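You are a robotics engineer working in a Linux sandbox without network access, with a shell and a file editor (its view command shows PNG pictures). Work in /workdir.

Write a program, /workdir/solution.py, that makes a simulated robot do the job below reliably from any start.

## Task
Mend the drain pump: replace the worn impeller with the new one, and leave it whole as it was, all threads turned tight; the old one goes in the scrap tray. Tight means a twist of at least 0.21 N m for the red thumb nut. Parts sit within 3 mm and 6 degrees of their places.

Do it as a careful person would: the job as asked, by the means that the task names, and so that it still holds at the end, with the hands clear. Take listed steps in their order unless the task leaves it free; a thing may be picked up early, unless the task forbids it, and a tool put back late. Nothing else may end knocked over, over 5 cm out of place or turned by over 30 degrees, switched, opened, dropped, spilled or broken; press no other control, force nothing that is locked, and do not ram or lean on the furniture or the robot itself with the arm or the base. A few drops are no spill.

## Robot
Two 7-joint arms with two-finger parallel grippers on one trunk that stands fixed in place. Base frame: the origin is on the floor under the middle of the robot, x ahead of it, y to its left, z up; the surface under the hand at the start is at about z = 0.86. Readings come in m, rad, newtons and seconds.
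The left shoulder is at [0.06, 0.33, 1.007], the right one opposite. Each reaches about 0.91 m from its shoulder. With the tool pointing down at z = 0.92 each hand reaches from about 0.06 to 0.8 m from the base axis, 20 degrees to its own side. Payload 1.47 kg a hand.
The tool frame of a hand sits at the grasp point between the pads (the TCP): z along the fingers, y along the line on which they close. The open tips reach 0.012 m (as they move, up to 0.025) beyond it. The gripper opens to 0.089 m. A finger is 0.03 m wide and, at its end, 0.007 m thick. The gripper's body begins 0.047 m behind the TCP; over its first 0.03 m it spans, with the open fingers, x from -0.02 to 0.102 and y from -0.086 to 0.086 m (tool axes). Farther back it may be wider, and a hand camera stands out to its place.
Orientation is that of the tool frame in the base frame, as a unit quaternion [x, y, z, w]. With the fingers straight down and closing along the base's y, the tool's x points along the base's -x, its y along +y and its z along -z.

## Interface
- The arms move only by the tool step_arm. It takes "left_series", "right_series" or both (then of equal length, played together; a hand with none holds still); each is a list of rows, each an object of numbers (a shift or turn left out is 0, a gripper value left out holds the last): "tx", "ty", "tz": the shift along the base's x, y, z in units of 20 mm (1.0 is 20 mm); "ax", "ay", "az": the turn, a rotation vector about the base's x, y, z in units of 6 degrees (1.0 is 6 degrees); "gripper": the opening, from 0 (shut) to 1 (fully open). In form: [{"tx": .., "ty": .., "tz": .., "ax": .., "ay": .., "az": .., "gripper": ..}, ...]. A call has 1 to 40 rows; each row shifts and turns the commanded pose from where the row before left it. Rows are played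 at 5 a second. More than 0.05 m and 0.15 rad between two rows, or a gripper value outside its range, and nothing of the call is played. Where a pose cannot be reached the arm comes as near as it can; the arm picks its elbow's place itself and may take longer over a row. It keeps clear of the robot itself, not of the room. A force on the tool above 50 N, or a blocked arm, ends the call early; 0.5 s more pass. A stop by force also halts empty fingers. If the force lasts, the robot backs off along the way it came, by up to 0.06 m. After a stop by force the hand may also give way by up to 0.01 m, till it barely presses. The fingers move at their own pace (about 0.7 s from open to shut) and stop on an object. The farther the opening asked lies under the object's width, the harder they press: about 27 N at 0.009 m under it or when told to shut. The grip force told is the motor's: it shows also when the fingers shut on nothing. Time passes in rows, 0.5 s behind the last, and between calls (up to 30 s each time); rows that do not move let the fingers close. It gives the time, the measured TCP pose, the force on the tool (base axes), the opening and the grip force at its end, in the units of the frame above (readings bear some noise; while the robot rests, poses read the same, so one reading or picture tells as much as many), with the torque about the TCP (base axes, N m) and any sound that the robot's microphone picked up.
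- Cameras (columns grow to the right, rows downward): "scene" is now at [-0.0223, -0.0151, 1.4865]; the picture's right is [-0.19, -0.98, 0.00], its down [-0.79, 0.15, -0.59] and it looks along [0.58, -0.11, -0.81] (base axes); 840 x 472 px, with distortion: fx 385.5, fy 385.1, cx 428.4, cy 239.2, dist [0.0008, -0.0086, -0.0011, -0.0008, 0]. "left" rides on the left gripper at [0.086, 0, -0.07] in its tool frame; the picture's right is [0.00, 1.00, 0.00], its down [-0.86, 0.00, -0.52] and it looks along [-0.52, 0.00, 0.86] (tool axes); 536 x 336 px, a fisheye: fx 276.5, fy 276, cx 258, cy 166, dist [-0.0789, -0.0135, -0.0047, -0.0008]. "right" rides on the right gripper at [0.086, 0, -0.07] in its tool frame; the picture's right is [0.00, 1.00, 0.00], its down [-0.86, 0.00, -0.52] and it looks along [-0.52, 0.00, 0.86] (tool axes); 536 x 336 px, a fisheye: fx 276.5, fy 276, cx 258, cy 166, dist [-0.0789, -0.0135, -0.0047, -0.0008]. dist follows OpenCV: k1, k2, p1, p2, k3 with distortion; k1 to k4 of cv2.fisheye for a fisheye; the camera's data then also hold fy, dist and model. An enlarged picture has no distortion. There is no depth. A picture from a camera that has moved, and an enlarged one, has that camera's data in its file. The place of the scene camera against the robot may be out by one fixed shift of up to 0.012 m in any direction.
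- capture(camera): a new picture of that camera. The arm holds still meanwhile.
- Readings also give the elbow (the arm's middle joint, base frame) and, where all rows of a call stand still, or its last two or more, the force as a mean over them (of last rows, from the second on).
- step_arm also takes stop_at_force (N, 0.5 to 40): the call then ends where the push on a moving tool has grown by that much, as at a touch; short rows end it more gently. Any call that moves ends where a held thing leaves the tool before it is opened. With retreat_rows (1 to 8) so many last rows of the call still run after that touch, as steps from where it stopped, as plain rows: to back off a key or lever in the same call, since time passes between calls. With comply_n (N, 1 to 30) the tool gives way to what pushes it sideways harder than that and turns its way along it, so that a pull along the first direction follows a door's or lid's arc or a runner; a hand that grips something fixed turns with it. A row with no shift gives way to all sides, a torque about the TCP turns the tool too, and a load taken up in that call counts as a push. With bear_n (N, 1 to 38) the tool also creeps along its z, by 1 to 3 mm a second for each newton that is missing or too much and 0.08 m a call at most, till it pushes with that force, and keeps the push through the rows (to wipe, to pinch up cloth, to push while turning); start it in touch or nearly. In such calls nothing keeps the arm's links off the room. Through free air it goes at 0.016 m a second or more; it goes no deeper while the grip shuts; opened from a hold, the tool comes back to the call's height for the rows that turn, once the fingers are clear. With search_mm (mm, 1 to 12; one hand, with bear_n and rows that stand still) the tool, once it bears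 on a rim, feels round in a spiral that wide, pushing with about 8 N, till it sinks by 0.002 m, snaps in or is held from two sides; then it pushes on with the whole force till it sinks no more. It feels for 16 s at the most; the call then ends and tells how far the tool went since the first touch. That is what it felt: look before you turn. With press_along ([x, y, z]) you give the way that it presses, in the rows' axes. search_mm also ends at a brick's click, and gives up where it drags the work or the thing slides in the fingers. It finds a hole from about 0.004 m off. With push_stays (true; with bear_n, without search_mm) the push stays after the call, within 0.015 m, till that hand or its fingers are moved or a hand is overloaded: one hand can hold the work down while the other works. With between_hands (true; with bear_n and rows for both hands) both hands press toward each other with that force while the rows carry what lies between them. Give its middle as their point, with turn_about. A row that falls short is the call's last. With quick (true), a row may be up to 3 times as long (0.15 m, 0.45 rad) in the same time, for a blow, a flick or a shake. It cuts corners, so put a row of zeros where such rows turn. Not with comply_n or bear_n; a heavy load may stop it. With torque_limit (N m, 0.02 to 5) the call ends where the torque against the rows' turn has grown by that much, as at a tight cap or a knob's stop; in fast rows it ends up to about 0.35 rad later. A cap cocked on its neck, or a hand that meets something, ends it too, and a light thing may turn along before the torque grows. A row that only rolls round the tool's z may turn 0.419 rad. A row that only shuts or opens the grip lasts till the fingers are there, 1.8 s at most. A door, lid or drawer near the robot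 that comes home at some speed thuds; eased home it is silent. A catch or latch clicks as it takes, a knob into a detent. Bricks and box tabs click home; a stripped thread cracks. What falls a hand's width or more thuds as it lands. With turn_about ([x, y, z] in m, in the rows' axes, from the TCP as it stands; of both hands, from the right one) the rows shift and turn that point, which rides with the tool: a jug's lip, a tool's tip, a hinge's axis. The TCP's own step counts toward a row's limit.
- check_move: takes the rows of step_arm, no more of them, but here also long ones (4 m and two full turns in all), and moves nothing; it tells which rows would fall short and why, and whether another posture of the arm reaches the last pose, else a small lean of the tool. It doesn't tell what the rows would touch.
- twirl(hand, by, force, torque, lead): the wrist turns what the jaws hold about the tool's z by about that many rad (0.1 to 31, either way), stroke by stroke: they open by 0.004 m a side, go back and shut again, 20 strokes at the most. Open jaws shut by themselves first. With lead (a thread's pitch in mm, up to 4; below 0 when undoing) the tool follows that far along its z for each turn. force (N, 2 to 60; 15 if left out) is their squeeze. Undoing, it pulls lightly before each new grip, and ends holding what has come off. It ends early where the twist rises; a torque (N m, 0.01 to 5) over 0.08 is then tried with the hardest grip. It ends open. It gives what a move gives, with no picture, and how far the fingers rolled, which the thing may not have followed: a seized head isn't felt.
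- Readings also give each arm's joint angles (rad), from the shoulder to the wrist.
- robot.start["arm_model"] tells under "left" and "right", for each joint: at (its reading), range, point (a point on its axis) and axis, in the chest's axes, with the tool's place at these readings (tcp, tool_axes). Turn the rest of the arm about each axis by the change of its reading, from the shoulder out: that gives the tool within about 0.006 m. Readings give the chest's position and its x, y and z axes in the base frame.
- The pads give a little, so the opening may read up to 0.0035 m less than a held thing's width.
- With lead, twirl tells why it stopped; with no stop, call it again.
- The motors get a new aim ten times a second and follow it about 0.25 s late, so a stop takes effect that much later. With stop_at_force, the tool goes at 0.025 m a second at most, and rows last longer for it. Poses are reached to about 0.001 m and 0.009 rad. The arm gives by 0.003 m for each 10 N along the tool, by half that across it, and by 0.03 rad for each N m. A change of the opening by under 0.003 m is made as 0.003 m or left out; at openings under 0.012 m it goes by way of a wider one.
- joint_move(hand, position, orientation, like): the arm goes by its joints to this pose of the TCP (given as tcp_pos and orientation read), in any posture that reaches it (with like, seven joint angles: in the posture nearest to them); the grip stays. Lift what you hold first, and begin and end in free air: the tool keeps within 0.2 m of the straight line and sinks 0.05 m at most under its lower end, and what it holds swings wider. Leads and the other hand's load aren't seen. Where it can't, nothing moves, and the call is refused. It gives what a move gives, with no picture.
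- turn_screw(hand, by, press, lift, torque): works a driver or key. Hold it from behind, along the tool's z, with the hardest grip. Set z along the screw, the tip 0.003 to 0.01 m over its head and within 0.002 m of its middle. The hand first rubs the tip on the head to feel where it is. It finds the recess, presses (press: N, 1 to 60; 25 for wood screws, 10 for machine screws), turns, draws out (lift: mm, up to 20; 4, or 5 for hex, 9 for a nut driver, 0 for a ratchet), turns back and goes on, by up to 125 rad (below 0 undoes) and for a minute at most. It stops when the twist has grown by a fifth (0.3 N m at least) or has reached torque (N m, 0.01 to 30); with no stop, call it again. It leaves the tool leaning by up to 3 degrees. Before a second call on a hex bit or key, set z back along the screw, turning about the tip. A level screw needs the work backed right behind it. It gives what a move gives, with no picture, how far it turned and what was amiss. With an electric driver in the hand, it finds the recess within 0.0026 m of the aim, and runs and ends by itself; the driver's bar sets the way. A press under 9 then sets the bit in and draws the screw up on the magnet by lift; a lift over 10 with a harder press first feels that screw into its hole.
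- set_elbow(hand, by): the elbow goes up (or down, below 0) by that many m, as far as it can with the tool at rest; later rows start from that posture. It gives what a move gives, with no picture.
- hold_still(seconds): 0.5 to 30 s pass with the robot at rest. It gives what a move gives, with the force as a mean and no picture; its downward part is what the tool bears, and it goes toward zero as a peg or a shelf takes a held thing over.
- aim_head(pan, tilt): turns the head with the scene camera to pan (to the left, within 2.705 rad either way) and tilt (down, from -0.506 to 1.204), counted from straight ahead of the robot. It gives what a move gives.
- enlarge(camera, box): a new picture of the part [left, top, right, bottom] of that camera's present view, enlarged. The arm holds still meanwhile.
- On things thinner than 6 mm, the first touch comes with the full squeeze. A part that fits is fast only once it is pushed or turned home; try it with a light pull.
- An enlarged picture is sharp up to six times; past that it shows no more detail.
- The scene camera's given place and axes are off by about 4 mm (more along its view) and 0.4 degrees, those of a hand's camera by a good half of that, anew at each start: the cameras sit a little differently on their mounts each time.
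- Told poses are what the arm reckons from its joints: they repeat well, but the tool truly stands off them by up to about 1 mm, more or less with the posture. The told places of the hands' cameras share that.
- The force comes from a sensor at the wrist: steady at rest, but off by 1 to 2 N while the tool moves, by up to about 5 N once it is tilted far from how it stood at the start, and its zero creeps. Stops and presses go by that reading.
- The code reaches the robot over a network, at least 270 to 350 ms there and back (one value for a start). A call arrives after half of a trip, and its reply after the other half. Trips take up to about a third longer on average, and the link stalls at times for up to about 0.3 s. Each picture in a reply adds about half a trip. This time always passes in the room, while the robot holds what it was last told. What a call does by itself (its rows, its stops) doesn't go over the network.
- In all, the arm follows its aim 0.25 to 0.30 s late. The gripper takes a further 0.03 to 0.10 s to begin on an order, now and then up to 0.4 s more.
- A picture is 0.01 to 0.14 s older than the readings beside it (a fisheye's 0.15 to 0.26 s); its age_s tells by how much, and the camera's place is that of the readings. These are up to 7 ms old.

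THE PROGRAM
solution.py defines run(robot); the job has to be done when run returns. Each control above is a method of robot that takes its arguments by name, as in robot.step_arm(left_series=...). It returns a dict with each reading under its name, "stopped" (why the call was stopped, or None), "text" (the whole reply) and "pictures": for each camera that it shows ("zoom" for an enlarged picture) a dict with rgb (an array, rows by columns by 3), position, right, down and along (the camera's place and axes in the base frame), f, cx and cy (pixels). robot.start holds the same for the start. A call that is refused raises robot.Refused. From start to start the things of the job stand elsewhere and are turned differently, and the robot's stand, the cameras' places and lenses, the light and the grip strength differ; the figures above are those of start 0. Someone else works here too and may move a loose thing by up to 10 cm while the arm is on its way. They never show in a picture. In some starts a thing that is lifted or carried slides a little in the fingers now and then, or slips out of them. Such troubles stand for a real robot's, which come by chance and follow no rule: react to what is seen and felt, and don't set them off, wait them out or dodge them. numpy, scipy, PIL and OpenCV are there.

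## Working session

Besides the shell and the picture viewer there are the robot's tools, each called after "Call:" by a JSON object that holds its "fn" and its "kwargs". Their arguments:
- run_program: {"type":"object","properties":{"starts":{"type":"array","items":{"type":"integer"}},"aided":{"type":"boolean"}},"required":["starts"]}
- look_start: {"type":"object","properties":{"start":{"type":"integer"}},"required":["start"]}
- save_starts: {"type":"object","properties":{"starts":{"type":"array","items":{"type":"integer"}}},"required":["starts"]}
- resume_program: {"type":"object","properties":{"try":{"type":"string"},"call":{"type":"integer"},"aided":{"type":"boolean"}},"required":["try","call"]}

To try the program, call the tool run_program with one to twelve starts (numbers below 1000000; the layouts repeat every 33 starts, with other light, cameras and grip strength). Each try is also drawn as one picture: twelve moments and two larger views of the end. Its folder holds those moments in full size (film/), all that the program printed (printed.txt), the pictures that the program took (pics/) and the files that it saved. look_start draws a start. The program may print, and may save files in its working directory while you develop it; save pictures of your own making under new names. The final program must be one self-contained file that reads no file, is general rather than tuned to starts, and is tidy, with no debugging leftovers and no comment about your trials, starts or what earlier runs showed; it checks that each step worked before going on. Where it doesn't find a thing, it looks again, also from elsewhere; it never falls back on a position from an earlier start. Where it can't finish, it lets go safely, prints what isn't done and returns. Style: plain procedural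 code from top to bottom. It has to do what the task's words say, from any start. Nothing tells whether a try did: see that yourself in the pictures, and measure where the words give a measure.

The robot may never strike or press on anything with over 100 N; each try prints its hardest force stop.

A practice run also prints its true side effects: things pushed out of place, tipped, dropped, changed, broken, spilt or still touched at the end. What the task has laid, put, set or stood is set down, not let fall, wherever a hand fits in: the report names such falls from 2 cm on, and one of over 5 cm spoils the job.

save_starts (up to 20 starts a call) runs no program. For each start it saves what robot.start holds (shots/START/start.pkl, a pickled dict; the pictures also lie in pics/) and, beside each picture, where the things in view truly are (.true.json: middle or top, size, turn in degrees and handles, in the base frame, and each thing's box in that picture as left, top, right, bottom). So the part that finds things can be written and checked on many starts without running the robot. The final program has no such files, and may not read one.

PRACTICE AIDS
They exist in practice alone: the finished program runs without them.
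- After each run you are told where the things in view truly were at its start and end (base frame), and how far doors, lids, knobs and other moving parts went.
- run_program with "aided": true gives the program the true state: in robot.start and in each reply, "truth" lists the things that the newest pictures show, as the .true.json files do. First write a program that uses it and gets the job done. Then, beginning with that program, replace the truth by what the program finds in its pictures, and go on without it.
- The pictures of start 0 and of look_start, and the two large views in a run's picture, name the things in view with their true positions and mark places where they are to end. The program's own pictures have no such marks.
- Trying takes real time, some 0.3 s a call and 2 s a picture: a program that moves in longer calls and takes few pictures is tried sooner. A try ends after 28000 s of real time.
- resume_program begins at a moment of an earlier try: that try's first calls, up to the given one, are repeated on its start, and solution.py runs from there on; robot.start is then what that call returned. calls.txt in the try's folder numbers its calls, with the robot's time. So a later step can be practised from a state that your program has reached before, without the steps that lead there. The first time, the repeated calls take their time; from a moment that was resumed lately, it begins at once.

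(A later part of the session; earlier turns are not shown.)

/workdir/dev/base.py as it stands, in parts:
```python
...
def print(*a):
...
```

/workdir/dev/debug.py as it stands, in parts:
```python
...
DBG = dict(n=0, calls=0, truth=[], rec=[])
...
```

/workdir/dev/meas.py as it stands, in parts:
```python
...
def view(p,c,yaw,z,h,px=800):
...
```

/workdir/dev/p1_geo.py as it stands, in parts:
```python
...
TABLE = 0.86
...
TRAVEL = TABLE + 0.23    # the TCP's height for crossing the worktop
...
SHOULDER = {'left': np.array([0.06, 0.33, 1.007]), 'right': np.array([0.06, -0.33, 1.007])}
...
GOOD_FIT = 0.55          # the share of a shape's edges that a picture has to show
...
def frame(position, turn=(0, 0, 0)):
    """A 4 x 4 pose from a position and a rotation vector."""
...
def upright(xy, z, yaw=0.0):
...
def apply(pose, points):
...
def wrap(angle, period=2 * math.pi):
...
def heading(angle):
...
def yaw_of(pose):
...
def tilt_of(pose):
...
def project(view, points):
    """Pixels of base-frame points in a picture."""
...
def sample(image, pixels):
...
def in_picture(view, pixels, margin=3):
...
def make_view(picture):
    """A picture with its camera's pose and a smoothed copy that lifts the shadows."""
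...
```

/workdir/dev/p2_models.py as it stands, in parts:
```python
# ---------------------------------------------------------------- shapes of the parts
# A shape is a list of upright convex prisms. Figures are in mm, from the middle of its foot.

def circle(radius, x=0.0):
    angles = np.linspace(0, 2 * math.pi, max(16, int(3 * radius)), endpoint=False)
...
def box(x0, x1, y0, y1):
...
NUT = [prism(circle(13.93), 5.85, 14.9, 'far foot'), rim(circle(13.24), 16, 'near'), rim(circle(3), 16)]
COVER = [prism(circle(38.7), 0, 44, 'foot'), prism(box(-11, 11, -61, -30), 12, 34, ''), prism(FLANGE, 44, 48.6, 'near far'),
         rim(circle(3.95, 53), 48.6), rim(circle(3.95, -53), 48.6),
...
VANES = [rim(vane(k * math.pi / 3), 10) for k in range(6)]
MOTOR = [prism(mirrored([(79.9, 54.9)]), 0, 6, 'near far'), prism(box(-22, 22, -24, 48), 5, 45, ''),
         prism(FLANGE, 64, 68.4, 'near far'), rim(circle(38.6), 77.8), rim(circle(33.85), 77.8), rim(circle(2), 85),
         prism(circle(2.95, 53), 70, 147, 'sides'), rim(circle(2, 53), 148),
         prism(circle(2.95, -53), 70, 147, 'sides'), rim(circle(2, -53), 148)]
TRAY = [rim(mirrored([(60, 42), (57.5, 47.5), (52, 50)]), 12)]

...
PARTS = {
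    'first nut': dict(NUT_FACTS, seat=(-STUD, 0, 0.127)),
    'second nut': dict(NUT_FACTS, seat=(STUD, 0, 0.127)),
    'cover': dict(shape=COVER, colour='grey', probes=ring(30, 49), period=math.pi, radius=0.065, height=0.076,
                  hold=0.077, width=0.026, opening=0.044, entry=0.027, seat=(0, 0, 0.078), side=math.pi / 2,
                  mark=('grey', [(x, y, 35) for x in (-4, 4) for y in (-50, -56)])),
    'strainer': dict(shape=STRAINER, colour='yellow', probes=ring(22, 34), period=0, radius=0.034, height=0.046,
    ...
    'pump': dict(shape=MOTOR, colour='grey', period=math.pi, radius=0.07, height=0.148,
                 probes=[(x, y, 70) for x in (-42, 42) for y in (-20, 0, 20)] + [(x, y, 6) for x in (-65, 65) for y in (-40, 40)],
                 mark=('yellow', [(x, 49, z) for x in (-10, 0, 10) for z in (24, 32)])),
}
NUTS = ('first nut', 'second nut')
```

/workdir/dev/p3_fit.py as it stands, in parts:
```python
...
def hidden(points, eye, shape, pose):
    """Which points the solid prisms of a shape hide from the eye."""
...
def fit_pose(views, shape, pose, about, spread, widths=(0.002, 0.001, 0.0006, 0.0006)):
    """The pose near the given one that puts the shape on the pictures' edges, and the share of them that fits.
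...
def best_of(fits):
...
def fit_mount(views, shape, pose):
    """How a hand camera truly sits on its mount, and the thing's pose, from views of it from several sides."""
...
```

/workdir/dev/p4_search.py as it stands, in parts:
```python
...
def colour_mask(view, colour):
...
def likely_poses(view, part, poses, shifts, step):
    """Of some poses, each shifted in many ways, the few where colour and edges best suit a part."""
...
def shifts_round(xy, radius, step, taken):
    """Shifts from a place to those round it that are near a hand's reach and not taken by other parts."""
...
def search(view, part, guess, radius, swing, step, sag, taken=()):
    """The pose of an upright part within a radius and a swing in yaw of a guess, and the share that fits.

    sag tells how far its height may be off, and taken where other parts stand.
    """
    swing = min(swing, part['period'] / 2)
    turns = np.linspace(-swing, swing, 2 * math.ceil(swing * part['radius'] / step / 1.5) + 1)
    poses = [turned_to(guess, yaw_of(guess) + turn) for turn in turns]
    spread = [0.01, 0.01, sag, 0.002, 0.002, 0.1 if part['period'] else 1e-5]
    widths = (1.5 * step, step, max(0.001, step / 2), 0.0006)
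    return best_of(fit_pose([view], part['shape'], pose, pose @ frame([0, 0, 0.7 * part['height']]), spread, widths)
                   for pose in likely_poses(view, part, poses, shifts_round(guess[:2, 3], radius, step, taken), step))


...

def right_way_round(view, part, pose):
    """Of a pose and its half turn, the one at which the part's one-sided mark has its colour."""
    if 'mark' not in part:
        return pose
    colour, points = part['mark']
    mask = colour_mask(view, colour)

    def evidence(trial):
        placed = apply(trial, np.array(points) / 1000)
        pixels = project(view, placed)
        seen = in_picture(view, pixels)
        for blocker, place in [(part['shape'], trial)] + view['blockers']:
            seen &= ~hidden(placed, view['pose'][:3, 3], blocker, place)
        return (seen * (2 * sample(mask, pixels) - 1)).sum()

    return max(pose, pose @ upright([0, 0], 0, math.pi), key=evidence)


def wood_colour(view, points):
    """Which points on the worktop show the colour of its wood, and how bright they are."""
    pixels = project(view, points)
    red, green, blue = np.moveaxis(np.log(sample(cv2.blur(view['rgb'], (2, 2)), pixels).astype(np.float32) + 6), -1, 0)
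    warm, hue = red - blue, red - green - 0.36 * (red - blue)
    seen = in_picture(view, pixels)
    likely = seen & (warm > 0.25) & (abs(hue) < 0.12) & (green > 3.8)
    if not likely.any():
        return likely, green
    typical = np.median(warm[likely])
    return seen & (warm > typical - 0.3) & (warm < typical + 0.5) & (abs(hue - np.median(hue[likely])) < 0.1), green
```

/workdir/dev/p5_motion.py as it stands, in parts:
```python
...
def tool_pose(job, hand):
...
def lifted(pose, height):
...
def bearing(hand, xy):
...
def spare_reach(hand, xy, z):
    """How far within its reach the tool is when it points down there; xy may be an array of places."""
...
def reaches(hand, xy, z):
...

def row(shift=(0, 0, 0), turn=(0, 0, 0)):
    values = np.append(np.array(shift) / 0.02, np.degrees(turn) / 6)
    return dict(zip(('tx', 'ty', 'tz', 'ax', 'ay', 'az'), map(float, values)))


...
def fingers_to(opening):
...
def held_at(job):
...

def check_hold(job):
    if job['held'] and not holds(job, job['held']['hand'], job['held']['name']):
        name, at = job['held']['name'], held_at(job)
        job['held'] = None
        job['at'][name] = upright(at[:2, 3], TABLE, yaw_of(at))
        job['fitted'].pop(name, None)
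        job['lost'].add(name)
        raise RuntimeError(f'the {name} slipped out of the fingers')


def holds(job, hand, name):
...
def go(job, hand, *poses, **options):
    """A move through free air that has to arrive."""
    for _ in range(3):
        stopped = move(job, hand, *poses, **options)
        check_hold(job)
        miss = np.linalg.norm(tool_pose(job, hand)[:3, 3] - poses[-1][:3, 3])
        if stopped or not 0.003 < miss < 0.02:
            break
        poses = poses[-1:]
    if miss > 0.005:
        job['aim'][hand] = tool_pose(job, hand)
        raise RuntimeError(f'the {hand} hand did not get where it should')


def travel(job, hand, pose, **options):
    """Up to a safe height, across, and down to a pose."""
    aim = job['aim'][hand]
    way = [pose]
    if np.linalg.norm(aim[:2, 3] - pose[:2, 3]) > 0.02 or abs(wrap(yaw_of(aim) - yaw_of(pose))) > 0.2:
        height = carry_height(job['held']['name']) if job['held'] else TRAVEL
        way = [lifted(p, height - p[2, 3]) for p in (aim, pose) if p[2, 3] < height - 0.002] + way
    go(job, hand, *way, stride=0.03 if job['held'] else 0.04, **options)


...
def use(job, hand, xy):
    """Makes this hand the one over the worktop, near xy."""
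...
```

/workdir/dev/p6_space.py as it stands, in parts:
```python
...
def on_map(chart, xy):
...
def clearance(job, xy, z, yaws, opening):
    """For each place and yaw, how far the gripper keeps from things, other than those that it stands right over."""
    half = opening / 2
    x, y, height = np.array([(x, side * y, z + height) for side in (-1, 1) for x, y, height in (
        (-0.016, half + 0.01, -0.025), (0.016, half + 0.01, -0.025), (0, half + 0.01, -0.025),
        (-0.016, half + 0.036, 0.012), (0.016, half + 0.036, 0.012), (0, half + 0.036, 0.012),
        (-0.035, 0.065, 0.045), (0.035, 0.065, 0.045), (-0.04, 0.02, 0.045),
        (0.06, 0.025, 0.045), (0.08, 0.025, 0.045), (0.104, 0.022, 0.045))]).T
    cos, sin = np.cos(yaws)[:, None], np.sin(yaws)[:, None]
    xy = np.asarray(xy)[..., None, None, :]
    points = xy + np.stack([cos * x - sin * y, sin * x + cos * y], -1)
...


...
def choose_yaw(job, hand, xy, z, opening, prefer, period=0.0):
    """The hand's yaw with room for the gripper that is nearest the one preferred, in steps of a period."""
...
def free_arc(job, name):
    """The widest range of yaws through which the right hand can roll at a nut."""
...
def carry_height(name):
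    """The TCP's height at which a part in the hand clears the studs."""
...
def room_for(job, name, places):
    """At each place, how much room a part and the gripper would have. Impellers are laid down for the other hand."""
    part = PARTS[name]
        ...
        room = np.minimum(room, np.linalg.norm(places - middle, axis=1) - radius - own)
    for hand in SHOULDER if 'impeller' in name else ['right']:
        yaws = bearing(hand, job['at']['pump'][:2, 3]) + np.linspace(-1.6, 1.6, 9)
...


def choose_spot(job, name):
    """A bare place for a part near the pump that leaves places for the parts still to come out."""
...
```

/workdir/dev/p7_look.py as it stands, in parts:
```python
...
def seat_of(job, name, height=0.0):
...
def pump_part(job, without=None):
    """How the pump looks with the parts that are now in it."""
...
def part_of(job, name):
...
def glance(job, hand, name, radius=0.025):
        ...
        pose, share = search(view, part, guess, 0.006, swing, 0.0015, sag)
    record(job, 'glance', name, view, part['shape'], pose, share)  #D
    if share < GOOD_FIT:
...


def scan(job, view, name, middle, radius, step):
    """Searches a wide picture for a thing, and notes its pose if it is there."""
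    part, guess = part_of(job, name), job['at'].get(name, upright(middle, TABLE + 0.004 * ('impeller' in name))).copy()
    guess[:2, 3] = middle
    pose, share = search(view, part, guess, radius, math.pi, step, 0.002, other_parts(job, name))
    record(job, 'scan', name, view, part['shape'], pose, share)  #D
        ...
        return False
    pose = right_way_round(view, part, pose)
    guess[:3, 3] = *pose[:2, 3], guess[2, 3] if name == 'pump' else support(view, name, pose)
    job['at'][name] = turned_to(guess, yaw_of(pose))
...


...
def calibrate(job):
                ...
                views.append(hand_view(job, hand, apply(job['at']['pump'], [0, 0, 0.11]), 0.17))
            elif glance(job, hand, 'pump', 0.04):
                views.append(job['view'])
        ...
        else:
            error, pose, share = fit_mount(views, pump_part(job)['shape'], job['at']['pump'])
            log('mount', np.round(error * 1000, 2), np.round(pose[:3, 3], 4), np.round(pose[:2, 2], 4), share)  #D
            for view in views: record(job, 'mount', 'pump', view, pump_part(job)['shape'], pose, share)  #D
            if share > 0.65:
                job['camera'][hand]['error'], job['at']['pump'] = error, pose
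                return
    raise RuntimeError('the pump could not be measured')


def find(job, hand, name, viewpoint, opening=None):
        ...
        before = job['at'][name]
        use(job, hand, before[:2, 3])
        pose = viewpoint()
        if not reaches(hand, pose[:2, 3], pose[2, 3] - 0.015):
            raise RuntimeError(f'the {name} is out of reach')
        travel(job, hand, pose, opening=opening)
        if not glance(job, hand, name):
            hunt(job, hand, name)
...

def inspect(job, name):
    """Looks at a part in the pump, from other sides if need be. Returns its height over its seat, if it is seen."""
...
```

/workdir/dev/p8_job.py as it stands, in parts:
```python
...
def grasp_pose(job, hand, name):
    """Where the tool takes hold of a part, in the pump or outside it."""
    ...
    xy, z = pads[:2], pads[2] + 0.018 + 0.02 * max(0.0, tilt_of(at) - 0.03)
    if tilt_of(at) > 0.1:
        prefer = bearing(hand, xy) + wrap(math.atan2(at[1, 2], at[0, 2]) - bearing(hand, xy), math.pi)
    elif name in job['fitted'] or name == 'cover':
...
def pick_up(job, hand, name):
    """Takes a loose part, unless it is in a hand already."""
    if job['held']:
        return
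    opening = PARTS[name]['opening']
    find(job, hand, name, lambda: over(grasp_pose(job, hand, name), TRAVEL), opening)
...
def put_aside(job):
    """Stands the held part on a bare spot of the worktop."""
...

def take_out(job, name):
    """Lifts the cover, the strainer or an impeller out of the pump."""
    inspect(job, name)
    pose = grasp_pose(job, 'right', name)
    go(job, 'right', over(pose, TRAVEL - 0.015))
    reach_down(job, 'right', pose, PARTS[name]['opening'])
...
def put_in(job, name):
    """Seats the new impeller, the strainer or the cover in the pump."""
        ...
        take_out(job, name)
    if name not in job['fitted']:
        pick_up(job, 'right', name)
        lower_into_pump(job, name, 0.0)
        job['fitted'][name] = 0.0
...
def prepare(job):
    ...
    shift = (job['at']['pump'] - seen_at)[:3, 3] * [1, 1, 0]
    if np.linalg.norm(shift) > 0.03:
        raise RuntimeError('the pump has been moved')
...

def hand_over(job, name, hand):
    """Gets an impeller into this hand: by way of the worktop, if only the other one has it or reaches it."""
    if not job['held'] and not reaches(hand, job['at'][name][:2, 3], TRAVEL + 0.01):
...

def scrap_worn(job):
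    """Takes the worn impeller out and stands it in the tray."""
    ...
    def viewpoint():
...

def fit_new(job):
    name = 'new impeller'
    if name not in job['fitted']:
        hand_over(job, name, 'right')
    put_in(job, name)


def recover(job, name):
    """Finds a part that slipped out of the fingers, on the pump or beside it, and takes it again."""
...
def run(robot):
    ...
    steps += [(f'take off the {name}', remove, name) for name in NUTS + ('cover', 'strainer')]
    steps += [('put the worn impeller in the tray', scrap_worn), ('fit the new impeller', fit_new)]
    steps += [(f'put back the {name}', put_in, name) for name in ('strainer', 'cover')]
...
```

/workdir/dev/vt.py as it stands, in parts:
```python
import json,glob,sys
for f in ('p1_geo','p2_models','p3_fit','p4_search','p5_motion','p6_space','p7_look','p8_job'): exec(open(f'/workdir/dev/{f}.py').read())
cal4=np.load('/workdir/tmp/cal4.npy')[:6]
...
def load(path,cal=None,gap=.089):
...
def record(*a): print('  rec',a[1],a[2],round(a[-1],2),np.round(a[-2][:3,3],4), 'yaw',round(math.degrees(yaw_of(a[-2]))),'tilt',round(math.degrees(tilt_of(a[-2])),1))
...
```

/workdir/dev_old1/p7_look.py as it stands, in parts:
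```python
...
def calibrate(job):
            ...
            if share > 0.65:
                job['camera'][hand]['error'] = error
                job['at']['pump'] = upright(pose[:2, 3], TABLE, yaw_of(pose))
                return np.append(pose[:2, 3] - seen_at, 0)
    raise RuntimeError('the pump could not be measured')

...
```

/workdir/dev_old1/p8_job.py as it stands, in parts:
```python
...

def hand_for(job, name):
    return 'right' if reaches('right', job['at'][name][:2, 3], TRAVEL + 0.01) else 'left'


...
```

View /workdir/runs/028_start115/film/06_365s.png

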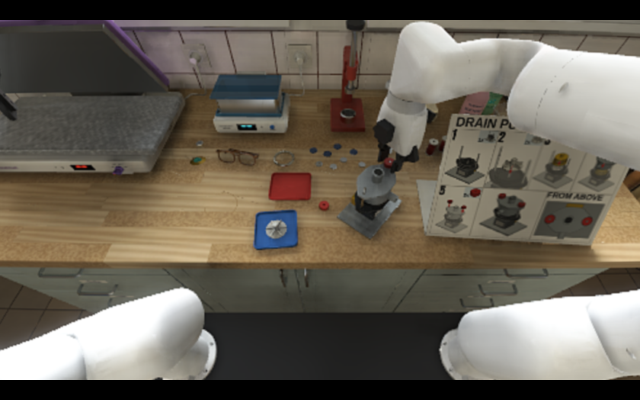

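```bash
cd /workdir/dev && cat plan.py && python - <<'E'
from rec import *
import os
rng=np.random.default_rng(0); tot=[]
for d in sorted(glob.glob('/workdir/runs/02[78]*')):
    if not os.path.exists(d+'/state5.pkl'): continue
    j=pickle.load(open(d+'/state5.pkl','rb'))['job']; out=[]
    for n in ('first nut','second nut','cover','strainer','new impeller'):
        p=j['at'][n][:2,3]; a=rng.uniform(0,6.283,2000); r=rng.uniform(.03,.1,2000); q=p+r[:,None]*np.stack([np.cos(a),np.sin(a)],1)
        ok=(on_map(j['bare'].astype(float),q)>PARTS[n]['radius']*0.7)&(np.linalg.norm(q-j['at']['pump'][:2,3],axis=1)>0.07+PARTS[n]['radius'])
        if ok.sum()==0: continue
        z=max(TRAVEL+0.01,carry_height(n))
        R=reaches('right',q,z); L=reaches('left',q,z)
        out.append(f"{n[:3]} {(~R[ok]).mean():.2f}/{(~R[ok]&~L[ok]).mean():.2f}"); tot.append(((~R[ok]).mean(),(~R[ok]&~L[ok]).mean()))
    print(os.path.basename(d),out)
print(np.mean(tot,0))
E
```

```text
from rec import *
import time
for f in ('p5_motion','p6_space','p7_look'): exec(open(f'/workdir/dev/{f}.py').read())
def log(*a): print('   ', *a[:3], end='')
def chart(job,spots={}):
    b=np.array(job['bare'],float); t=np.array(job['tall'],float)
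    im=np.zeros(b.shape+(3,),np.uint8); im[b>0]=(90,130,170); im[job['clutter']==0]=(70,70,70); im[t==0]=(0,0,160)
    R=reaches('right',GRID[...,:2],1.1); L=reaches('left',GRID[...,:2],1.1)
    im[R^ndimage.binary_erosion(R)]=(0,255,0); im[L^ndimage.binary_erosion(L)]=(255,100,0)
    im=cv2.resize(im[::-1,::-1],None,fx=2,fy=2,interpolation=cv2.INTER_NEAREST)
    px=lambda p:(int((.7-p[1])/CELL*2),int((.9-p[0])/CELL*2))
    for n,p in job['at'].items(): cv2.circle(im,px(p[:2,3]),int(PARTS[n]['radius']/CELL*2),(255,255,255) if n in ('pump','tray','new impeller') else (0,255,255),1)
    return im[40:,100:]
ims=[]
for d in sys.argv[1:]:
    job=pickle.load(open(f'/workdir/runs/{d}/state1.pkl','rb'))['job']
    v=[r for r in records(d) if r['tag']=='scan'][2]['view']; v['pose']=frame(job['scene shift'])@v['told']
    map_worktop(job,v); print(d,end=''); t0=time.time()
    for n in NUTS+('cover','strainer','worn impeller'):
        del job['fitted'][n]
        if n=='worn impeller' and 'left' not in (hand_for(job,'tray'),hand_for(job,'new impeller')): break
        try:
            xy=choose_spot(job,n); y=choose_yaw(job,'right',xy,TABLE+PARTS[n]['hold'],PARTS[n]['opening'],bearing('right',xy)); job['at'][n]=upright(xy,TABLE)
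        except RuntimeError as e: print(e)
    print(f' {time.time()-t0:.1f}s', [np.round(np.diff(free_arc(job,n))[0],1) for n in NUTS]); ims.append(chart(job))
while len(ims)%3: ims.append(ims[0]*0)
cv2.imwrite('/workdir/tmp/a.png',np.vstack([np.hstack(ims[i:i+3]) for i in range(0,len(ims),3)]))
027_start67 ['fir 0.38/0.00', 'sec 0.10/0.00', 'cov 0.10/0.06', 'str 0.13/0.00', 'new 0.60/0.00']
027_start69 ['fir 0.03/0.03', 'sec 0.13/0.06', 'cov 0.00/0.00', 'str 0.55/0.00', 'new 0.00/0.00']
027_start71 ['fir 0.00/0.00', 'sec 0.00/0.00', 'cov 0.04/0.04', 'str 0.00/0.00', 'new 0.42/0.00']
027_start72 ['fir 0.00/0.00', 'sec 0.00/0.00', 'cov 0.00/0.00', 'str 0.00/0.00', 'new 0.36/0.06']
027_start73 ['fir 0.49/0.47', 'sec 0.00/0.00', 'cov 0.05/0.05', 'str 0.00/0.00', 'new 0.42/0.00']
027_start74 ['fir 0.00/0.00', 'sec 0.35/0.27', 'cov 0.06/0.06', 'str 0.00/0.00', 'new 0.36/0.00']
027_start78 ['fir 0.00/0.00', 'sec 0.00/0.00', 'cov 0.00/0.00', 'str 0.00/0.00', 'new 0.00/0.00']
027_start79 ['fir 0.00/0.00', 'sec 0.00/0.00', 'cov 0.00/0.00', 'str 0.00/0.00', 'new 0.41/0.00']
027_start81 ['fir 0.00/0.00', 'sec 0.00/0.00', 'cov 0.00/0.00', 'str 0.10/0.00', 'new 0.47/0.00']
027_start82 ['fir 0.00/0.00', 'sec 0.00/0.00', 'cov 0.00/0.00', 'str 0.00/0.00', 'new 0.34/0.00']
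027_start85 ['fir 0.42/0.00', 'sec 0.52/0.00', 'cov 0.00/0.00', 'str 0.01/0.00', 'new 1.00/0.00']
028_start100 ['fir 0.28/0.00', 'sec 0.12/0.00', 'cov 0.06/0.05', 'str 0.47/0.00', 'new 0.64/0.00']
028_start102 ['fir 0.05/0.05', 'sec 0.18/0.09', 'cov 0.00/0.00', 'str 0.08/0.00', 'new 0.00/0.00']
028_start104 ['fir 0.50/0.48', 'sec 0.00/0.00', 'cov 0.02/0.02', 'str 0.00/0.00', 'new 0.43/0.00']
028_start105 ['fir 0.00/0.00', 'sec 0.00/0.00', 'cov 0.00/0.00', 'str 0.00/0.00', 'new 0.41/0.08']
028_start107 ['fir 0.38/0.35', 'sec 0.00/0.00', 'cov 0.02/0.02', 'str 0.00/0.00', 'new 0.46/0.00']
028_start108 ['fir 0.00/0.00', 'sec 0.07/0.07', 'cov 0.00/0.00', 'str 0.00/0.00', 'new 0.39/0.00']
028_start109 ['fir 0.12/0.00', 'sec 0.00/0.00', 'cov 0.01/0.01', 'str 0.00/0.00', 'new 0.23/0.00']
028_start110 ['fir 0.23/0.23', 'sec 0.00/0.00', 'cov 0.00/0.00', 'str 0.00/0.00', 'new 0.31/0.00']
028_start112 ['fir 0.00/0.00', 'sec 0.00/0.00', 'cov 0.00/0.00', 'str 0.00/0.00', 'new 0.32/0.00']
028_start118 ['fir 0.30/0.00', 'sec 0.00/0.00', 'cov 0.52/0.00', 'str 0.00/0.00', 'new 1.00/0.00']
028_start123 ['fir 0.53/0.01', 'sec 0.03/0.00', 'cov 0.00/0.00', 'str 0.33/0.00', 'new 0.68/0.00']
[0.15436447 0.02318318]
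```

```bash
cd /workdir && cp -r dev dev_old3 && python - <<'E'
import re
def sub(f,a,b,n=1):
    p=f'/workdir/dev/{f}.py'; s=open(p).read(); assert s.count(a)==n,(f,a,s.count(a)); open(p,'w').write(s.replace(a,b))
# marks only for the pump
sub('p2_models',""", side=math.pi / 2,
                  mark=('grey', [(x, y, 35) for x in (-4, 4) for y in (-50, -56)])),""",", side=math.pi / 2),")
sub('p2_models',""" for y in (-40, 40)],
                 mark=('yellow', [(x, 49, z) for x in (-10, 0, 10) for z in (24, 32)])),""",""" for y in (-40, 40)]),""")
sub('p2_models',"TRAY = [","PLUG = np.array([(x, 49, z) for x in (-10, 0, 10) for z in (24, 32)]) / 1000\nTRAY = [")
s=open('/workdir/dev/p4_search.py').read()
a=s.index('def right_way_round'); b=s.index('def wood_colour')
s=s[:a]+'''def right_way_round(views, shape, pose):
    """Of the pump's pose and its half turn, the one at which the views show its yellow plug."""
    def evidence(view, trial):
        placed = apply(trial, PLUG)
        pixels = project(view, placed)
        seen = in_picture(view, pixels)
        for blocker, place in [(shape, trial)] + view['blockers']:
            seen &= ~hidden(placed, view['pose'][:3, 3], blocker, place)
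        return (seen * (2 * sample(colour_mask(view, 'yellow'), pixels) - 1)).sum()

    return max(pose, pose @ upright([0, 0], 0, math.pi), key=lambda trial: sum(evidence(view, trial) for view in views))


'''+s[b:]
open('/workdir/dev/p4_search.py','w').write(s)
sub('p4_search','''    return best_of(fit_pose([view], part['shape'], pose, pose @ frame([0, 0, 0.7 * part['height']]), spread, widths)
                   for pose in likely_poses(view, part, poses, shifts_round(guess[:2, 3], radius, step, taken), step))
''','''    poses = [guess] + likely_poses(view, part, poses, shifts_round(guess[:2, 3], radius, step, taken), step)
    return best_of(fit_pose([view], part['shape'], pose, pose @ frame([0, 0, 0.7 * part['height']]), spread, widths)
                   for pose in poses)
''')
sub('p7_look',"    pose = right_way_round(view, part, pose)\n","")
sub('p7_look',"""                job['camera'][hand]['error'], job['at']['pump'] = error, pose
""","""                job['camera'][hand]['error'] = error
                job['at']['pump'] = right_way_round(views, pump_part(job)['shape'], pose)
                log('pump yaw', round(math.degrees(yaw_of(job['at']['pump']))), [t['yaw'] for t in DBG['truth'] if 'motor' in t['name']])  #D
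""")
# glance: the motor alone
sub('p7_look',"""    record(job, 'glance', name,""","""    if name == 'pump' and share < GOOD_FIT:  # a part may sit askew on the motor
        motor = dict(part, shape=MOTOR + [dict(p, edges='') for p in part['shape'][len(MOTOR):]])
        pose, share = search(view, motor, guess, radius, swing, 0.0015, sag)
        share -= 0.2
        log('DROP motor alone', round(share, 2))  #D
    record(job, 'glance', name,""")
# reach
sub('p5_motion',"def row(shift",'''def drawn_in(hand, pose):
    """A pose of the tool, drawn toward the shoulder if it is out of reach."""
    shifts = -np.arange(0, 0.2, 0.005)[:, None] * heading(bearing(hand, pose[:2, 3]))
    return upright(shifts[reaches(hand, pose[:2, 3] + shifts, pose[2, 3]).argmax()], 0) @ pose


def row(shift''')
sub('p5_motion','''    """A move through free air that has to arrive."""
''','''    """A move through free air that has to arrive, as near as the arm reaches."""
    poses = [drawn_in(hand, pose) for pose in poses]
''')
sub('p5_motion','''    """Up to a safe height, across, and down to a pose."""
    aim = job['aim'][hand]
    way = [pose]
    if np.linalg.norm(aim[:2, 3] - pose[:2, 3]) > 0.02 or abs(wrap(yaw_of(aim) - yaw_of(pose))) > 0.2:
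        height = carry_height(job['held']['name']) if job['held'] else TRAVEL
        way = [lifted(p, height - p[2, 3]) for p in (aim, pose) if p[2, 3] < height - 0.002] + way
    go(job, hand, *way, stride=0.03 if job['held'] else 0.04, **options)
''','''    """Up to a safe height, across, and down to a pose; a long way down it feels for what may have come to stand there."""
    way = [job['aim'][hand], pose]
    if np.linalg.norm(way[0][:2, 3] - pose[:2, 3]) > 0.02 or abs(wrap(yaw_of(way[0]) - yaw_of(pose))) > 0.2:
        height = carry_height(job['held']['name']) if job['held'] else TRAVEL
        way[1:1] = [lifted(p, height - p[2, 3]) for p in way if p[2, 3] < height - 0.002]
    options['stride'] = 0.03 if job['held'] else 0.04
    if pose[2, 3] < min(way[-2][2, 3], TRAVEL) - 0.07:
        go(job, hand, *way[1:-1], lifted(pose, 0.065), **options)
        go(job, hand, pose, stride=0.005, stop_at_force=8)
    else:
        go(job, hand, *way[1:], **options)
''')
sub('p6_space','''        (-0.035, 0.065, 0.045), (0.035, 0.065, 0.045), (-0.04, 0.02, 0.045),
''','''        (-0.02, half + 0.052, 0.04), (0.02, half + 0.052, 0.04), (0, half + 0.052, 0.04), (-0.04, 0.02, 0.045),
''')
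sub('p6_space','''def hand_for(job, name):
    return 'right' if reaches('right', job['at'][name][:2, 3], TRAVEL + 0.01) else 'left'
''','''def hand_for(job, name, wanted='right'):
    """The wanted hand, if it reaches a thing, or else the one that comes nearer."""
    xy = job['at'][name][:2, 3]
    return wanted if reaches(wanted, xy, TRAVEL + 0.01) else max(SHOULDER, key=lambda hand: spare_reach(hand, xy, TRAVEL))
''')
sub('p6_space',"Impellers are laid down for the other hand.","Some parts have to suit both hands.")
sub('p6_space',"if 'impeller' in name else ['right']:","if 'impeller' in name or job['working'] == 'left' else ['right']:")
sub('p7_look','''        use(job, hand, before[:2, 3])
        pose = viewpoint()
        if not reaches(hand, pose[:2, 3], pose[2, 3] - 0.015):
            raise RuntimeError(f'the {name} is out of reach')
        travel(job, hand, pose, opening=opening)
''','''        if hand_for(job, name, hand) != hand and not reaches(hand, before[:2, 3], TRAVEL - 0.015):
            raise RuntimeError(f'the {name} is out of reach of the {hand} hand')
        use(job, hand, before[:2, 3])
        travel(job, hand, viewpoint(), opening=opening)
''')
sub('p8_job',"""    if tilt_of(at) > 0.1:
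""","""    if not reaches(hand, xy, z + 0.03):
        raise RuntimeError(f'the {name} is out of reach')
    if tilt_of(at) > 0.1:
""")
sub('p8_job','''    """Takes a loose part, unless it is in a hand already."""
    if job['held']:
        return
''','''    """Takes a part from the worktop, the dish or the tray."""
''')
s=open('/workdir/dev/p8_job.py').read()
a=s.index('def hand_over'); b=s.index('def scrap_worn'); s=s[:a]+s[b:]
s=s.replace('def take_out','''def fetch(job, hand, name):
    """Gets a part into this hand: by way of the worktop, if only the other one has it or reaches it."""
    if not job['held']:
        pick_up(job, hand_for(job, name, hand), name)
    if job['held']['hand'] != hand:
        put_aside(job)
        pick_up(job, hand, name)


def take_out''')
open('/workdir/dev/p8_job.py','w').write(s)
sub('p8_job',"""    if name not in job['fitted']:
        pick_up(job, 'right', name)
    elif name in NUTS:""","""    if name not in job['fitted']:
        fetch(job, 'right', name)
    elif name in NUTS:""")
sub('p8_job',"pick_up(job, 'right', name)","fetch(job, 'right', name)",2)
sub('p8_job',"    hand_over(job, name, hand)\n","    fetch(job, hand, name)\n")
sub('p8_job','''def fit_new(job):
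    name = 'new impeller'
    if name not in job['fitted']:
        hand_over(job, name, 'right')
    put_in(job, name)


''','')
sub('p8_job',"('fit the new impeller', fit_new)","('fit the new impeller', put_in, 'new impeller')")
sub('p8_job','''    inspect(job, name)
    pose = grasp_pose(job, 'right', name)
''','''    if inspect(job, name) is None:
        lose(job, name, seat_of(job, name))
        return recover(job, name)
    pose = grasp_pose(job, 'right', name)
''')
sub('p5_motion','''def check_hold(job):
    if job['held'] and not holds(job, job['held']['hand'], job['held']['name']):
        name, at = job['held']['name'], held_at(job)
        job['held'] = None
        job['at'][name] = upright(at[:2, 3], TABLE, yaw_of(at))
        job['fitted'].pop(name, None)
        job['lost'].add(name)
''','''def lose(job, name, at):
    """Notes that a part has to be looked for, round the pose where it was last known."""
    job['held'] = None
    job['at'][name] = upright(at[:2, 3], TABLE, yaw_of(at))
    job['fitted'].pop(name, None)
    job['lost'].add(name)


def check_hold(job):
    if job['held'] and not holds(job, job['held']['hand'], job['held']['name']):
        name = job['held']['name']
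        lose(job, name, held_at(job))
''')
E
python dev/build.py && cat > dev/plan.py <<'E'
from rec import *
import time,os
def log(*a): print('  ', a[1], end='')
import vt; vt.log=log
for d in sorted(glob.glob(f'/workdir/runs/{sys.argv[1]}*/state1.pkl')):
    job=pickle.load(open(d,'rb'))['job']
    for k in ('bare','tall','clutter'): job[k]=job[k].astype(float)
    print(d.split('/')[-2],end=''); t0=time.time()
    for n in NUTS+('cover','strainer','worn impeller'):
        del job['fitted'][n]
        if n=='worn impeller' and 'left' not in (hand_for(job,'tray'),hand_for(job,'new impeller')): break
        try:
            xy=choose_spot(job,n); y=choose_yaw(job,'right',xy,TABLE+PARTS[n]['hold'],PARTS[n]['opening'],bearing('right',xy)); job['at'][n]=upright(xy,TABLE)
            print(f"({clearance(job,xy,TABLE+PARTS[n]['hold'],np.array([y]),PARTS[n]['opening'])[0]*1000:.0f})",end='')
        except RuntimeError as e: print(e)
    print(f' {time.time()-t0:.1f}s', [np.round(np.diff(free_arc(job,n))[0],1) for n in NUTS])
E
cd dev; python plan.py 028; python plan.py 027
```

```text
1643 lines
028_start100   0.006(31)   0.006(18)   0.006(19)   0.006(34)   0.006(12) 1.9s [np.float64(1.4), np.float64(1.5)]
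028_start102   0.021(39)   0.021(24)   0.021(47)   0.021(24)   0.021(24) 2.4s [np.float64(1.3), np.float64(1.7)]
028_start104   0.013(21)   0.013(18)   0.013(27)   0.013(13)   0.017(18) 3.2s [np.float64(1.4), np.float64(1.4)]
028_start105   0.021(19)   0.021(18)   0.021(21)   0.021(20)   0.021(23) 3.9s [np.float64(1.4), np.float64(1.3)]
028_start107   0.017(19)   0.017(18)   0.021(32)   0.021(23)   0.021(23) 2.1s [np.float64(1.4), np.float64(1.4)]
028_start108   0.021(34)   0.021(30)   0.021(31)   0.021(23)   0.017(15) 2.4s [np.float64(1.4), np.float64(1.3)]
028_start109   0.017(19)   0.017(24)   0.021(34)   0.017(14)   0.017(24) 2.1s [np.float64(1.4), np.float64(1.4)]
028_start110   0.021(23)   0.021(14)   0.021(25)   0.021(22)   0.021(19) 3.6s [np.float64(1.4), np.float64(1.3)]
028_start112   0.006(29)   0.006(18)   0.006(27)   0.006(24)   0.006(17) 2.2s [np.float64(1.3), np.float64(1.5)]
028_start115   0.009(20)   0.009(6)   0.009(19)   0.017(27)   0.013(18) 1.9s [np.float64(1.3), np.float64(1.0)]
028_start118   0.013(20)   0.013(12)   0.013(72)   0.013(24)   0.013(12) 2.2s [np.float64(1.4), np.float64(2.1)]
028_start123   0.009(19)   0.009(70)   0.009(29)   0.009(22)   0.009(12) 2.0s [np.float64(1.4), np.float64(1.4)]
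027_start67   0.006(30)   0.006(46)   0.006(18)   0.006(23)   0.006(7) 2.0s [np.float64(1.4), np.float64(1.5)]
027_start69   0.021(30)   0.021(19)   0.021(47)   0.021(46)   0.021(21) 2.5s [np.float64(1.3), np.float64(1.7)]
027_start71   0.013(19)   0.013(18)   0.013(18)   0.013(19)   0.017(17) 3.4s [np.float64(1.4), np.float64(1.4)]
027_start72   0.021(20)   0.021(19)   0.021(21)   0.021(25)   0.021(21) 4.2s [np.float64(1.4), np.float64(1.4)]
027_start73   0.017(19)   0.017(15)   0.017(37)   0.017(22)   0.017(18) 2.9s [np.float64(1.3), np.float64(1.3)]
027_start74   0.017(18)   0.017(18)   0.017(24)   0.017(18)   0.017(20) 2.3s [np.float64(1.4), np.float64(1.4)]
027_start78   0.021(18)   0.021(18)   0.021(19)   0.021(19)   0.021(47) 3.6s [np.float64(1.3), np.float64(1.3)]
027_start79   0.006(13)   0.006(34)   0.006(25)   0.006(24)   0.006(6) 2.3s [np.float64(1.3), np.float64(1.5)]
027_start81   0.017(18)   0.017(38)   0.017(22)   0.017(19)   0.017(20) 2.8s [np.float64(1.3), np.float64(1.4)]
027_start82   0.009(20)   0.009(6)   0.009(19)   0.017(30)   0.013(18) 1.9s [np.float64(1.3), np.float64(1.0)]
027_start85   0.013(23)   0.013(18)   0.013(29)   0.013(19)   0.013(20) 2.2s [np.float64(1.4), np.float64(2.1)]
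027_start90   0.009(15)   0.009(52)   0.009(34)   0.009(14)   0.013(12) 2.1s [np.float64(1.4), np.float64(1.6)]
```

```bash
cd /workdir && python - <<'E'
def sub(f,a,b,n=1):
    p=f'/workdir/dev/{f}.py'; s=open(p).read(); assert s.count(a)==n,(f,a,s.count(a)); open(p,'w').write(s.replace(a,b))
sub('p7_look',"""            error, pose, share = fit_mount(views, pump_part(job)['shape'], job['at']['pump'])
""","""            shape = pump_part(job)['shape']
            error, pose, share = fit_mount(views, shape, right_way_round(views, shape, job['at']['pump']))
""")
sub('p7_look',"""                job['camera'][hand]['error'] = error
                job['at']['pump'] = right_way_round(views, pump_part(job)['shape'], pose)
""","""                job['camera'][hand]['error'], job['at']['pump'] = error, pose
""")
E
cat > tmp/x3.py <<'E'

# induced drops (practice only)
_play, _close_on = play, close_on
DROPS = dict(arm=None, done=set(), rng=None)
def close_on(job, hand, name, at):
    _close_on(job, hand, name, at)
    if DROPS['rng'] is None:
        DROPS['rng'] = np.random.default_rng(int(job['robot'].start['pictures']['scene']['rgb'].astype(np.int64).sum()))
    key = (name, name in job['fitted'])
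    DROPS['arm'] = None
    if key not in DROPS['done'] and name not in job['lost']:
        DROPS['done'].add(key)
        if DROPS['rng'].random() < 0.4:
            DROPS['arm'] = (tool_pose(job, hand)[2, 3], DROPS['rng'].uniform(0.015, 0.07), key)
def play(job, hand, rows, **options):
    if DROPS['arm'] and job['held'] and job['held']['hand'] == hand:
        z0, h, key = DROPS['arm']
        z = job['aim'][hand][2, 3] + np.cumsum([0.02 * r['tz'] for r in rows])
        if (z > z0 + h).any():
            k = int((z > z0 + h).argmax()) + 1
            w = PARTS[key[0]]['width']
            DROPS['arm'] = None
            log(f"DROP[{key[0]},{'pump' if key[1] else 'table'},{(z[k - 1] - z0) * 1000:.0f}]")
            rows = rows[:k] + [row(), row(), fingers_to(w + 0.012), row(), fingers_to(w - 0.011)] + rows[k:]
    return _play(job, hand, rows, **options)
E
python dev/build.py extra=tmp/x3.py; cd dev; python - <<'E'
from rec import *
import os
# right_way_round on the recorded calibration views
for d in sorted(glob.glob('/workdir/runs/02[678]*')):
    R=[]
    with open(d+'/rec.pkl','rb') as f:
        for k in range(14):
            try: r=pickle.load(f)
            except EOFError: break
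            if r['tag']=='mount':
                v=dict(r['view']); v['rgb']=cv2.imdecode(r['jpg'],1)[...,::-1].copy(); v['pose']=v['told']; r['view']=v; R.append(r)
    ty=[t['yaw'] for t in R[-1]['truth'] if 'motor' in t['name']]
    views=[r['view'] for r in R]; p=R[0]['pose']
    a=[round(math.degrees(wrap(yaw_of(right_way_round(views,R[0]['shape'],q))-math.radians(ty[0])))) for q in (p,p@upright([0,0],0,math.pi))]
    print(os.path.basename(d)[9:],a,end='; ')
E
```

```text
1668 lines
1 [-179, -179]; 34 [0, 0]; 35 [-179, -179]; 45 [0, -180]; 46 [0, 0]; 48 [0, 0]; 49 [180, 180]; 50 [0, 0]; 52 [0, 0]; 56 [-179, -179]; 57 [0, 0]; 65 [0, 0]; 67 [-1, -1]; 69 [0, 0]; 71 [0, 0]; 72 [1, 1]; 73 [0, 0]; 74 [0, 0]; 78 [0, 0]; 79 [180, 180]; 81 [0, 0]; 82 [-1, -1]; 85 [0, 0]; 90 [0, 0]; 100 [1, -179]; 102 [0, 0]; 104 [0, 0]; 105 [0, 0]; 107 [0, 0]; 108 [0, 0]; 109 [0, 180]; 110 [0, 0]; 112 [0, 0]; 115 [0, 0]; 118 [-180, -180]; 123 [0, 0]; 
```

```bash
cd /workdir && python - <<'E'
def sub(f,a,b,n=1):
    p=f'/workdir/dev/{f}.py'; s=open(p).read(); assert s.count(a)==n,(f,a,s.count(a)); open(p,'w').write(s.replace(a,b))
s=open('/workdir/dev/p4_search.py').read()
a=s.index('def right_way_round'); b=s.index('def wood_colour'); open('/workdir/dev/p4_search.py','w').write(s[:a]+s[b:])
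sub('p2_models',"PLUG = np.array([(x, 49, z) for x in (-10, 0, 10) for z in (24, 32)]) / 1000\n","")
sub('p2_models',"box(-11, 11, -61, -30)","box(-11, 11, -61, 61)")
sub('p2_models',"box(-22, 22, -24, 48)","box(-22, 22, -48, 48)")
sub('p2_models',"from the middle of its foot.\n","from the middle of its foot.\n# The cover's spout and the motor's plug are drawn on both sides, so that a half turn changes nothing.\n")
sub('p7_look',"""            shape = pump_part(job)['shape']
            error, pose, share = fit_mount(views, shape, right_way_round(views, shape, job['at']['pump']))
""","""            error, pose, share = fit_mount(views, pump_part(job)['shape'], job['at']['pump'])
""")
sub('p7_look',"""    part, guess = part_of(job, name), job['at'].get(name, upright(middle, TABLE + 0.004 * ('impeller' in name))).copy()
    guess[:2, 3] = middle
""","""    unknown = upright(middle, TABLE + 0.004 * ('impeller' in name), bearing('right', middle) - math.pi / 2)
    part, guess = part_of(job, name), job['at'].get(name, unknown).copy()
    guess[:2, 3] = middle
""")
E
python dev/build.py extra=tmp/x3.py; cd dev; cat > /workdir/tmp/t3.py <<'E'
import sys; sys.path.insert(0,'/workdir/dev')
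from rec import *
import vt
vt.record=lambda *a: out.append(round(a[-1],2))
for k in range(33):
    st=pickle.load(open(f'/workdir/shots/{k}/start.pkl','rb'))
    tr=json.load(open(glob.glob(f'/workdir/shots/{k}/pics/*scene*.true.json')[0])); tr=tr if isinstance(tr,list) else tr['things']
    v=make_view(st['pictures']['scene']); out=[]
    job=dict(at={},fitted=dict.fromkeys(('worn impeller','strainer','cover')+NUTS,0.0),held=None,lost=set())
    res=[]
    for n,tn in (('pump','drain pump motor'),('tray','scrap tray'),('new impeller','new impeller')):
        ok=scan(job,v,n,(0.5,0),0.42,0.004); t=[t for t in tr if t['name']==tn]
        res.append('-' if not ok else '?' if not t else int(np.linalg.norm(job['at'][n][:2,3]-t[0]['centre'][:2])*1000))
    print(k,res,out,round(math.degrees(yaw_of(job['at']['pump']))) if 'pump' in job['at'] else '',end=' | ')
E
python /workdir/tmp/t3.py
```

```text
1655 lines
0 [9, 10, 9] [0.81, 0.93, 0.84] -119 | 1 [16, 13, 15] [0.79, 0.94, 0.89] -97 | 2 [5, 3, 6] [0.84, 0.98, 0.94] -64 | 3 [8, 12, 10] [0.8, 0.88, 0.85] -98 | 4 [7, 10, 6] [0.81, 0.94, 0.89] -77 | 5 [5, 7, 5] [0.81, 0.99, 0.89] -121 | 6 [8, 8, 9] [0.76, 0.92, 0.88] -83 | 7 [8, 6, 8] [0.81, 0.99, 0.84] -81 | 8 [11, 11, 13] [0.79, 0.96, 0.85] -125 | 9 [9, 8, 9] [0.81, 0.96, 0.88] -91 | 10 [4, 2, 6] [0.78, 0.92, 0.84] -137 | 11 [4, 3, 5] [0.78, 0.9, 0.86] -84 | 12 [2, 3, 2] [0.78, 0.97, 0.9] -80 | 13 [1, 1, 1] [0.84, 0.95, 0.89] -77 | 14 [8, 10, 7] [0.83, 0.72, 0.9] -78 | 15 [2, 5, 5] [0.76, 0.96, 0.89] -132 | 16 [10, 8, 6] [0.79, 0.97, 0.87] -40 | 17 [4, '?', 5] [0.8, 0.86, 0.91] -77 | 18 [7, 7, 7] [0.78, 0.89, 0.85] -86 | 19 [3, 5, 6] [0.76, 0.98, 0.9] -83 | 20 [7, 7, 6] [0.86, 0.96, 0.92] -132 | 21 [7, 5, 6] [0.78, 0.98, 0.91] -88 | 22 [9, 11, 8] [0.78, 1.0, 0.87] -112 |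 23 [12, 14, 11] [0.82, 0.95, 0.91] -87 | 24 [14, 9, 13] [0.83, 0.89, 0.92] -124 | 25 [9, 10, 7] [0.84, 0.79, 0.84] -75 | 26 [4, 7, 6] [0.81, 0.97, 0.85] 39 | 27 [5, 6, 5] [0.78, 0.96, 0.87] -107 | 28 [11, 19, 10] [0.77, 0.96, 0.85] -97 | 29 [3, 3, 3] [0.82, 0.92, 0.83] -93 | 30 [21, 25, 23] [0.85, 0.99, 0.89] -45 | 31 [8, 8, 7] [0.86, 0.95, 0.88] -54 | 32 [7, 7, 9] [0.8, 0.8, 0.87] -81 | 
```

```bash
cd /workdir && sed -i "s/if np.linalg.norm(shift) > 0.03:/if np.linalg.norm(shift) > 0.04:/" dev/p8_job.py && sed -i "s/glance(job, hand, 'pump', 0.04)/glance(job, hand, 'pump', 0.045)/" dev/p7_look.py && python dev/build.py extra=tmp/x3.py
```

```text
1655 lines
```

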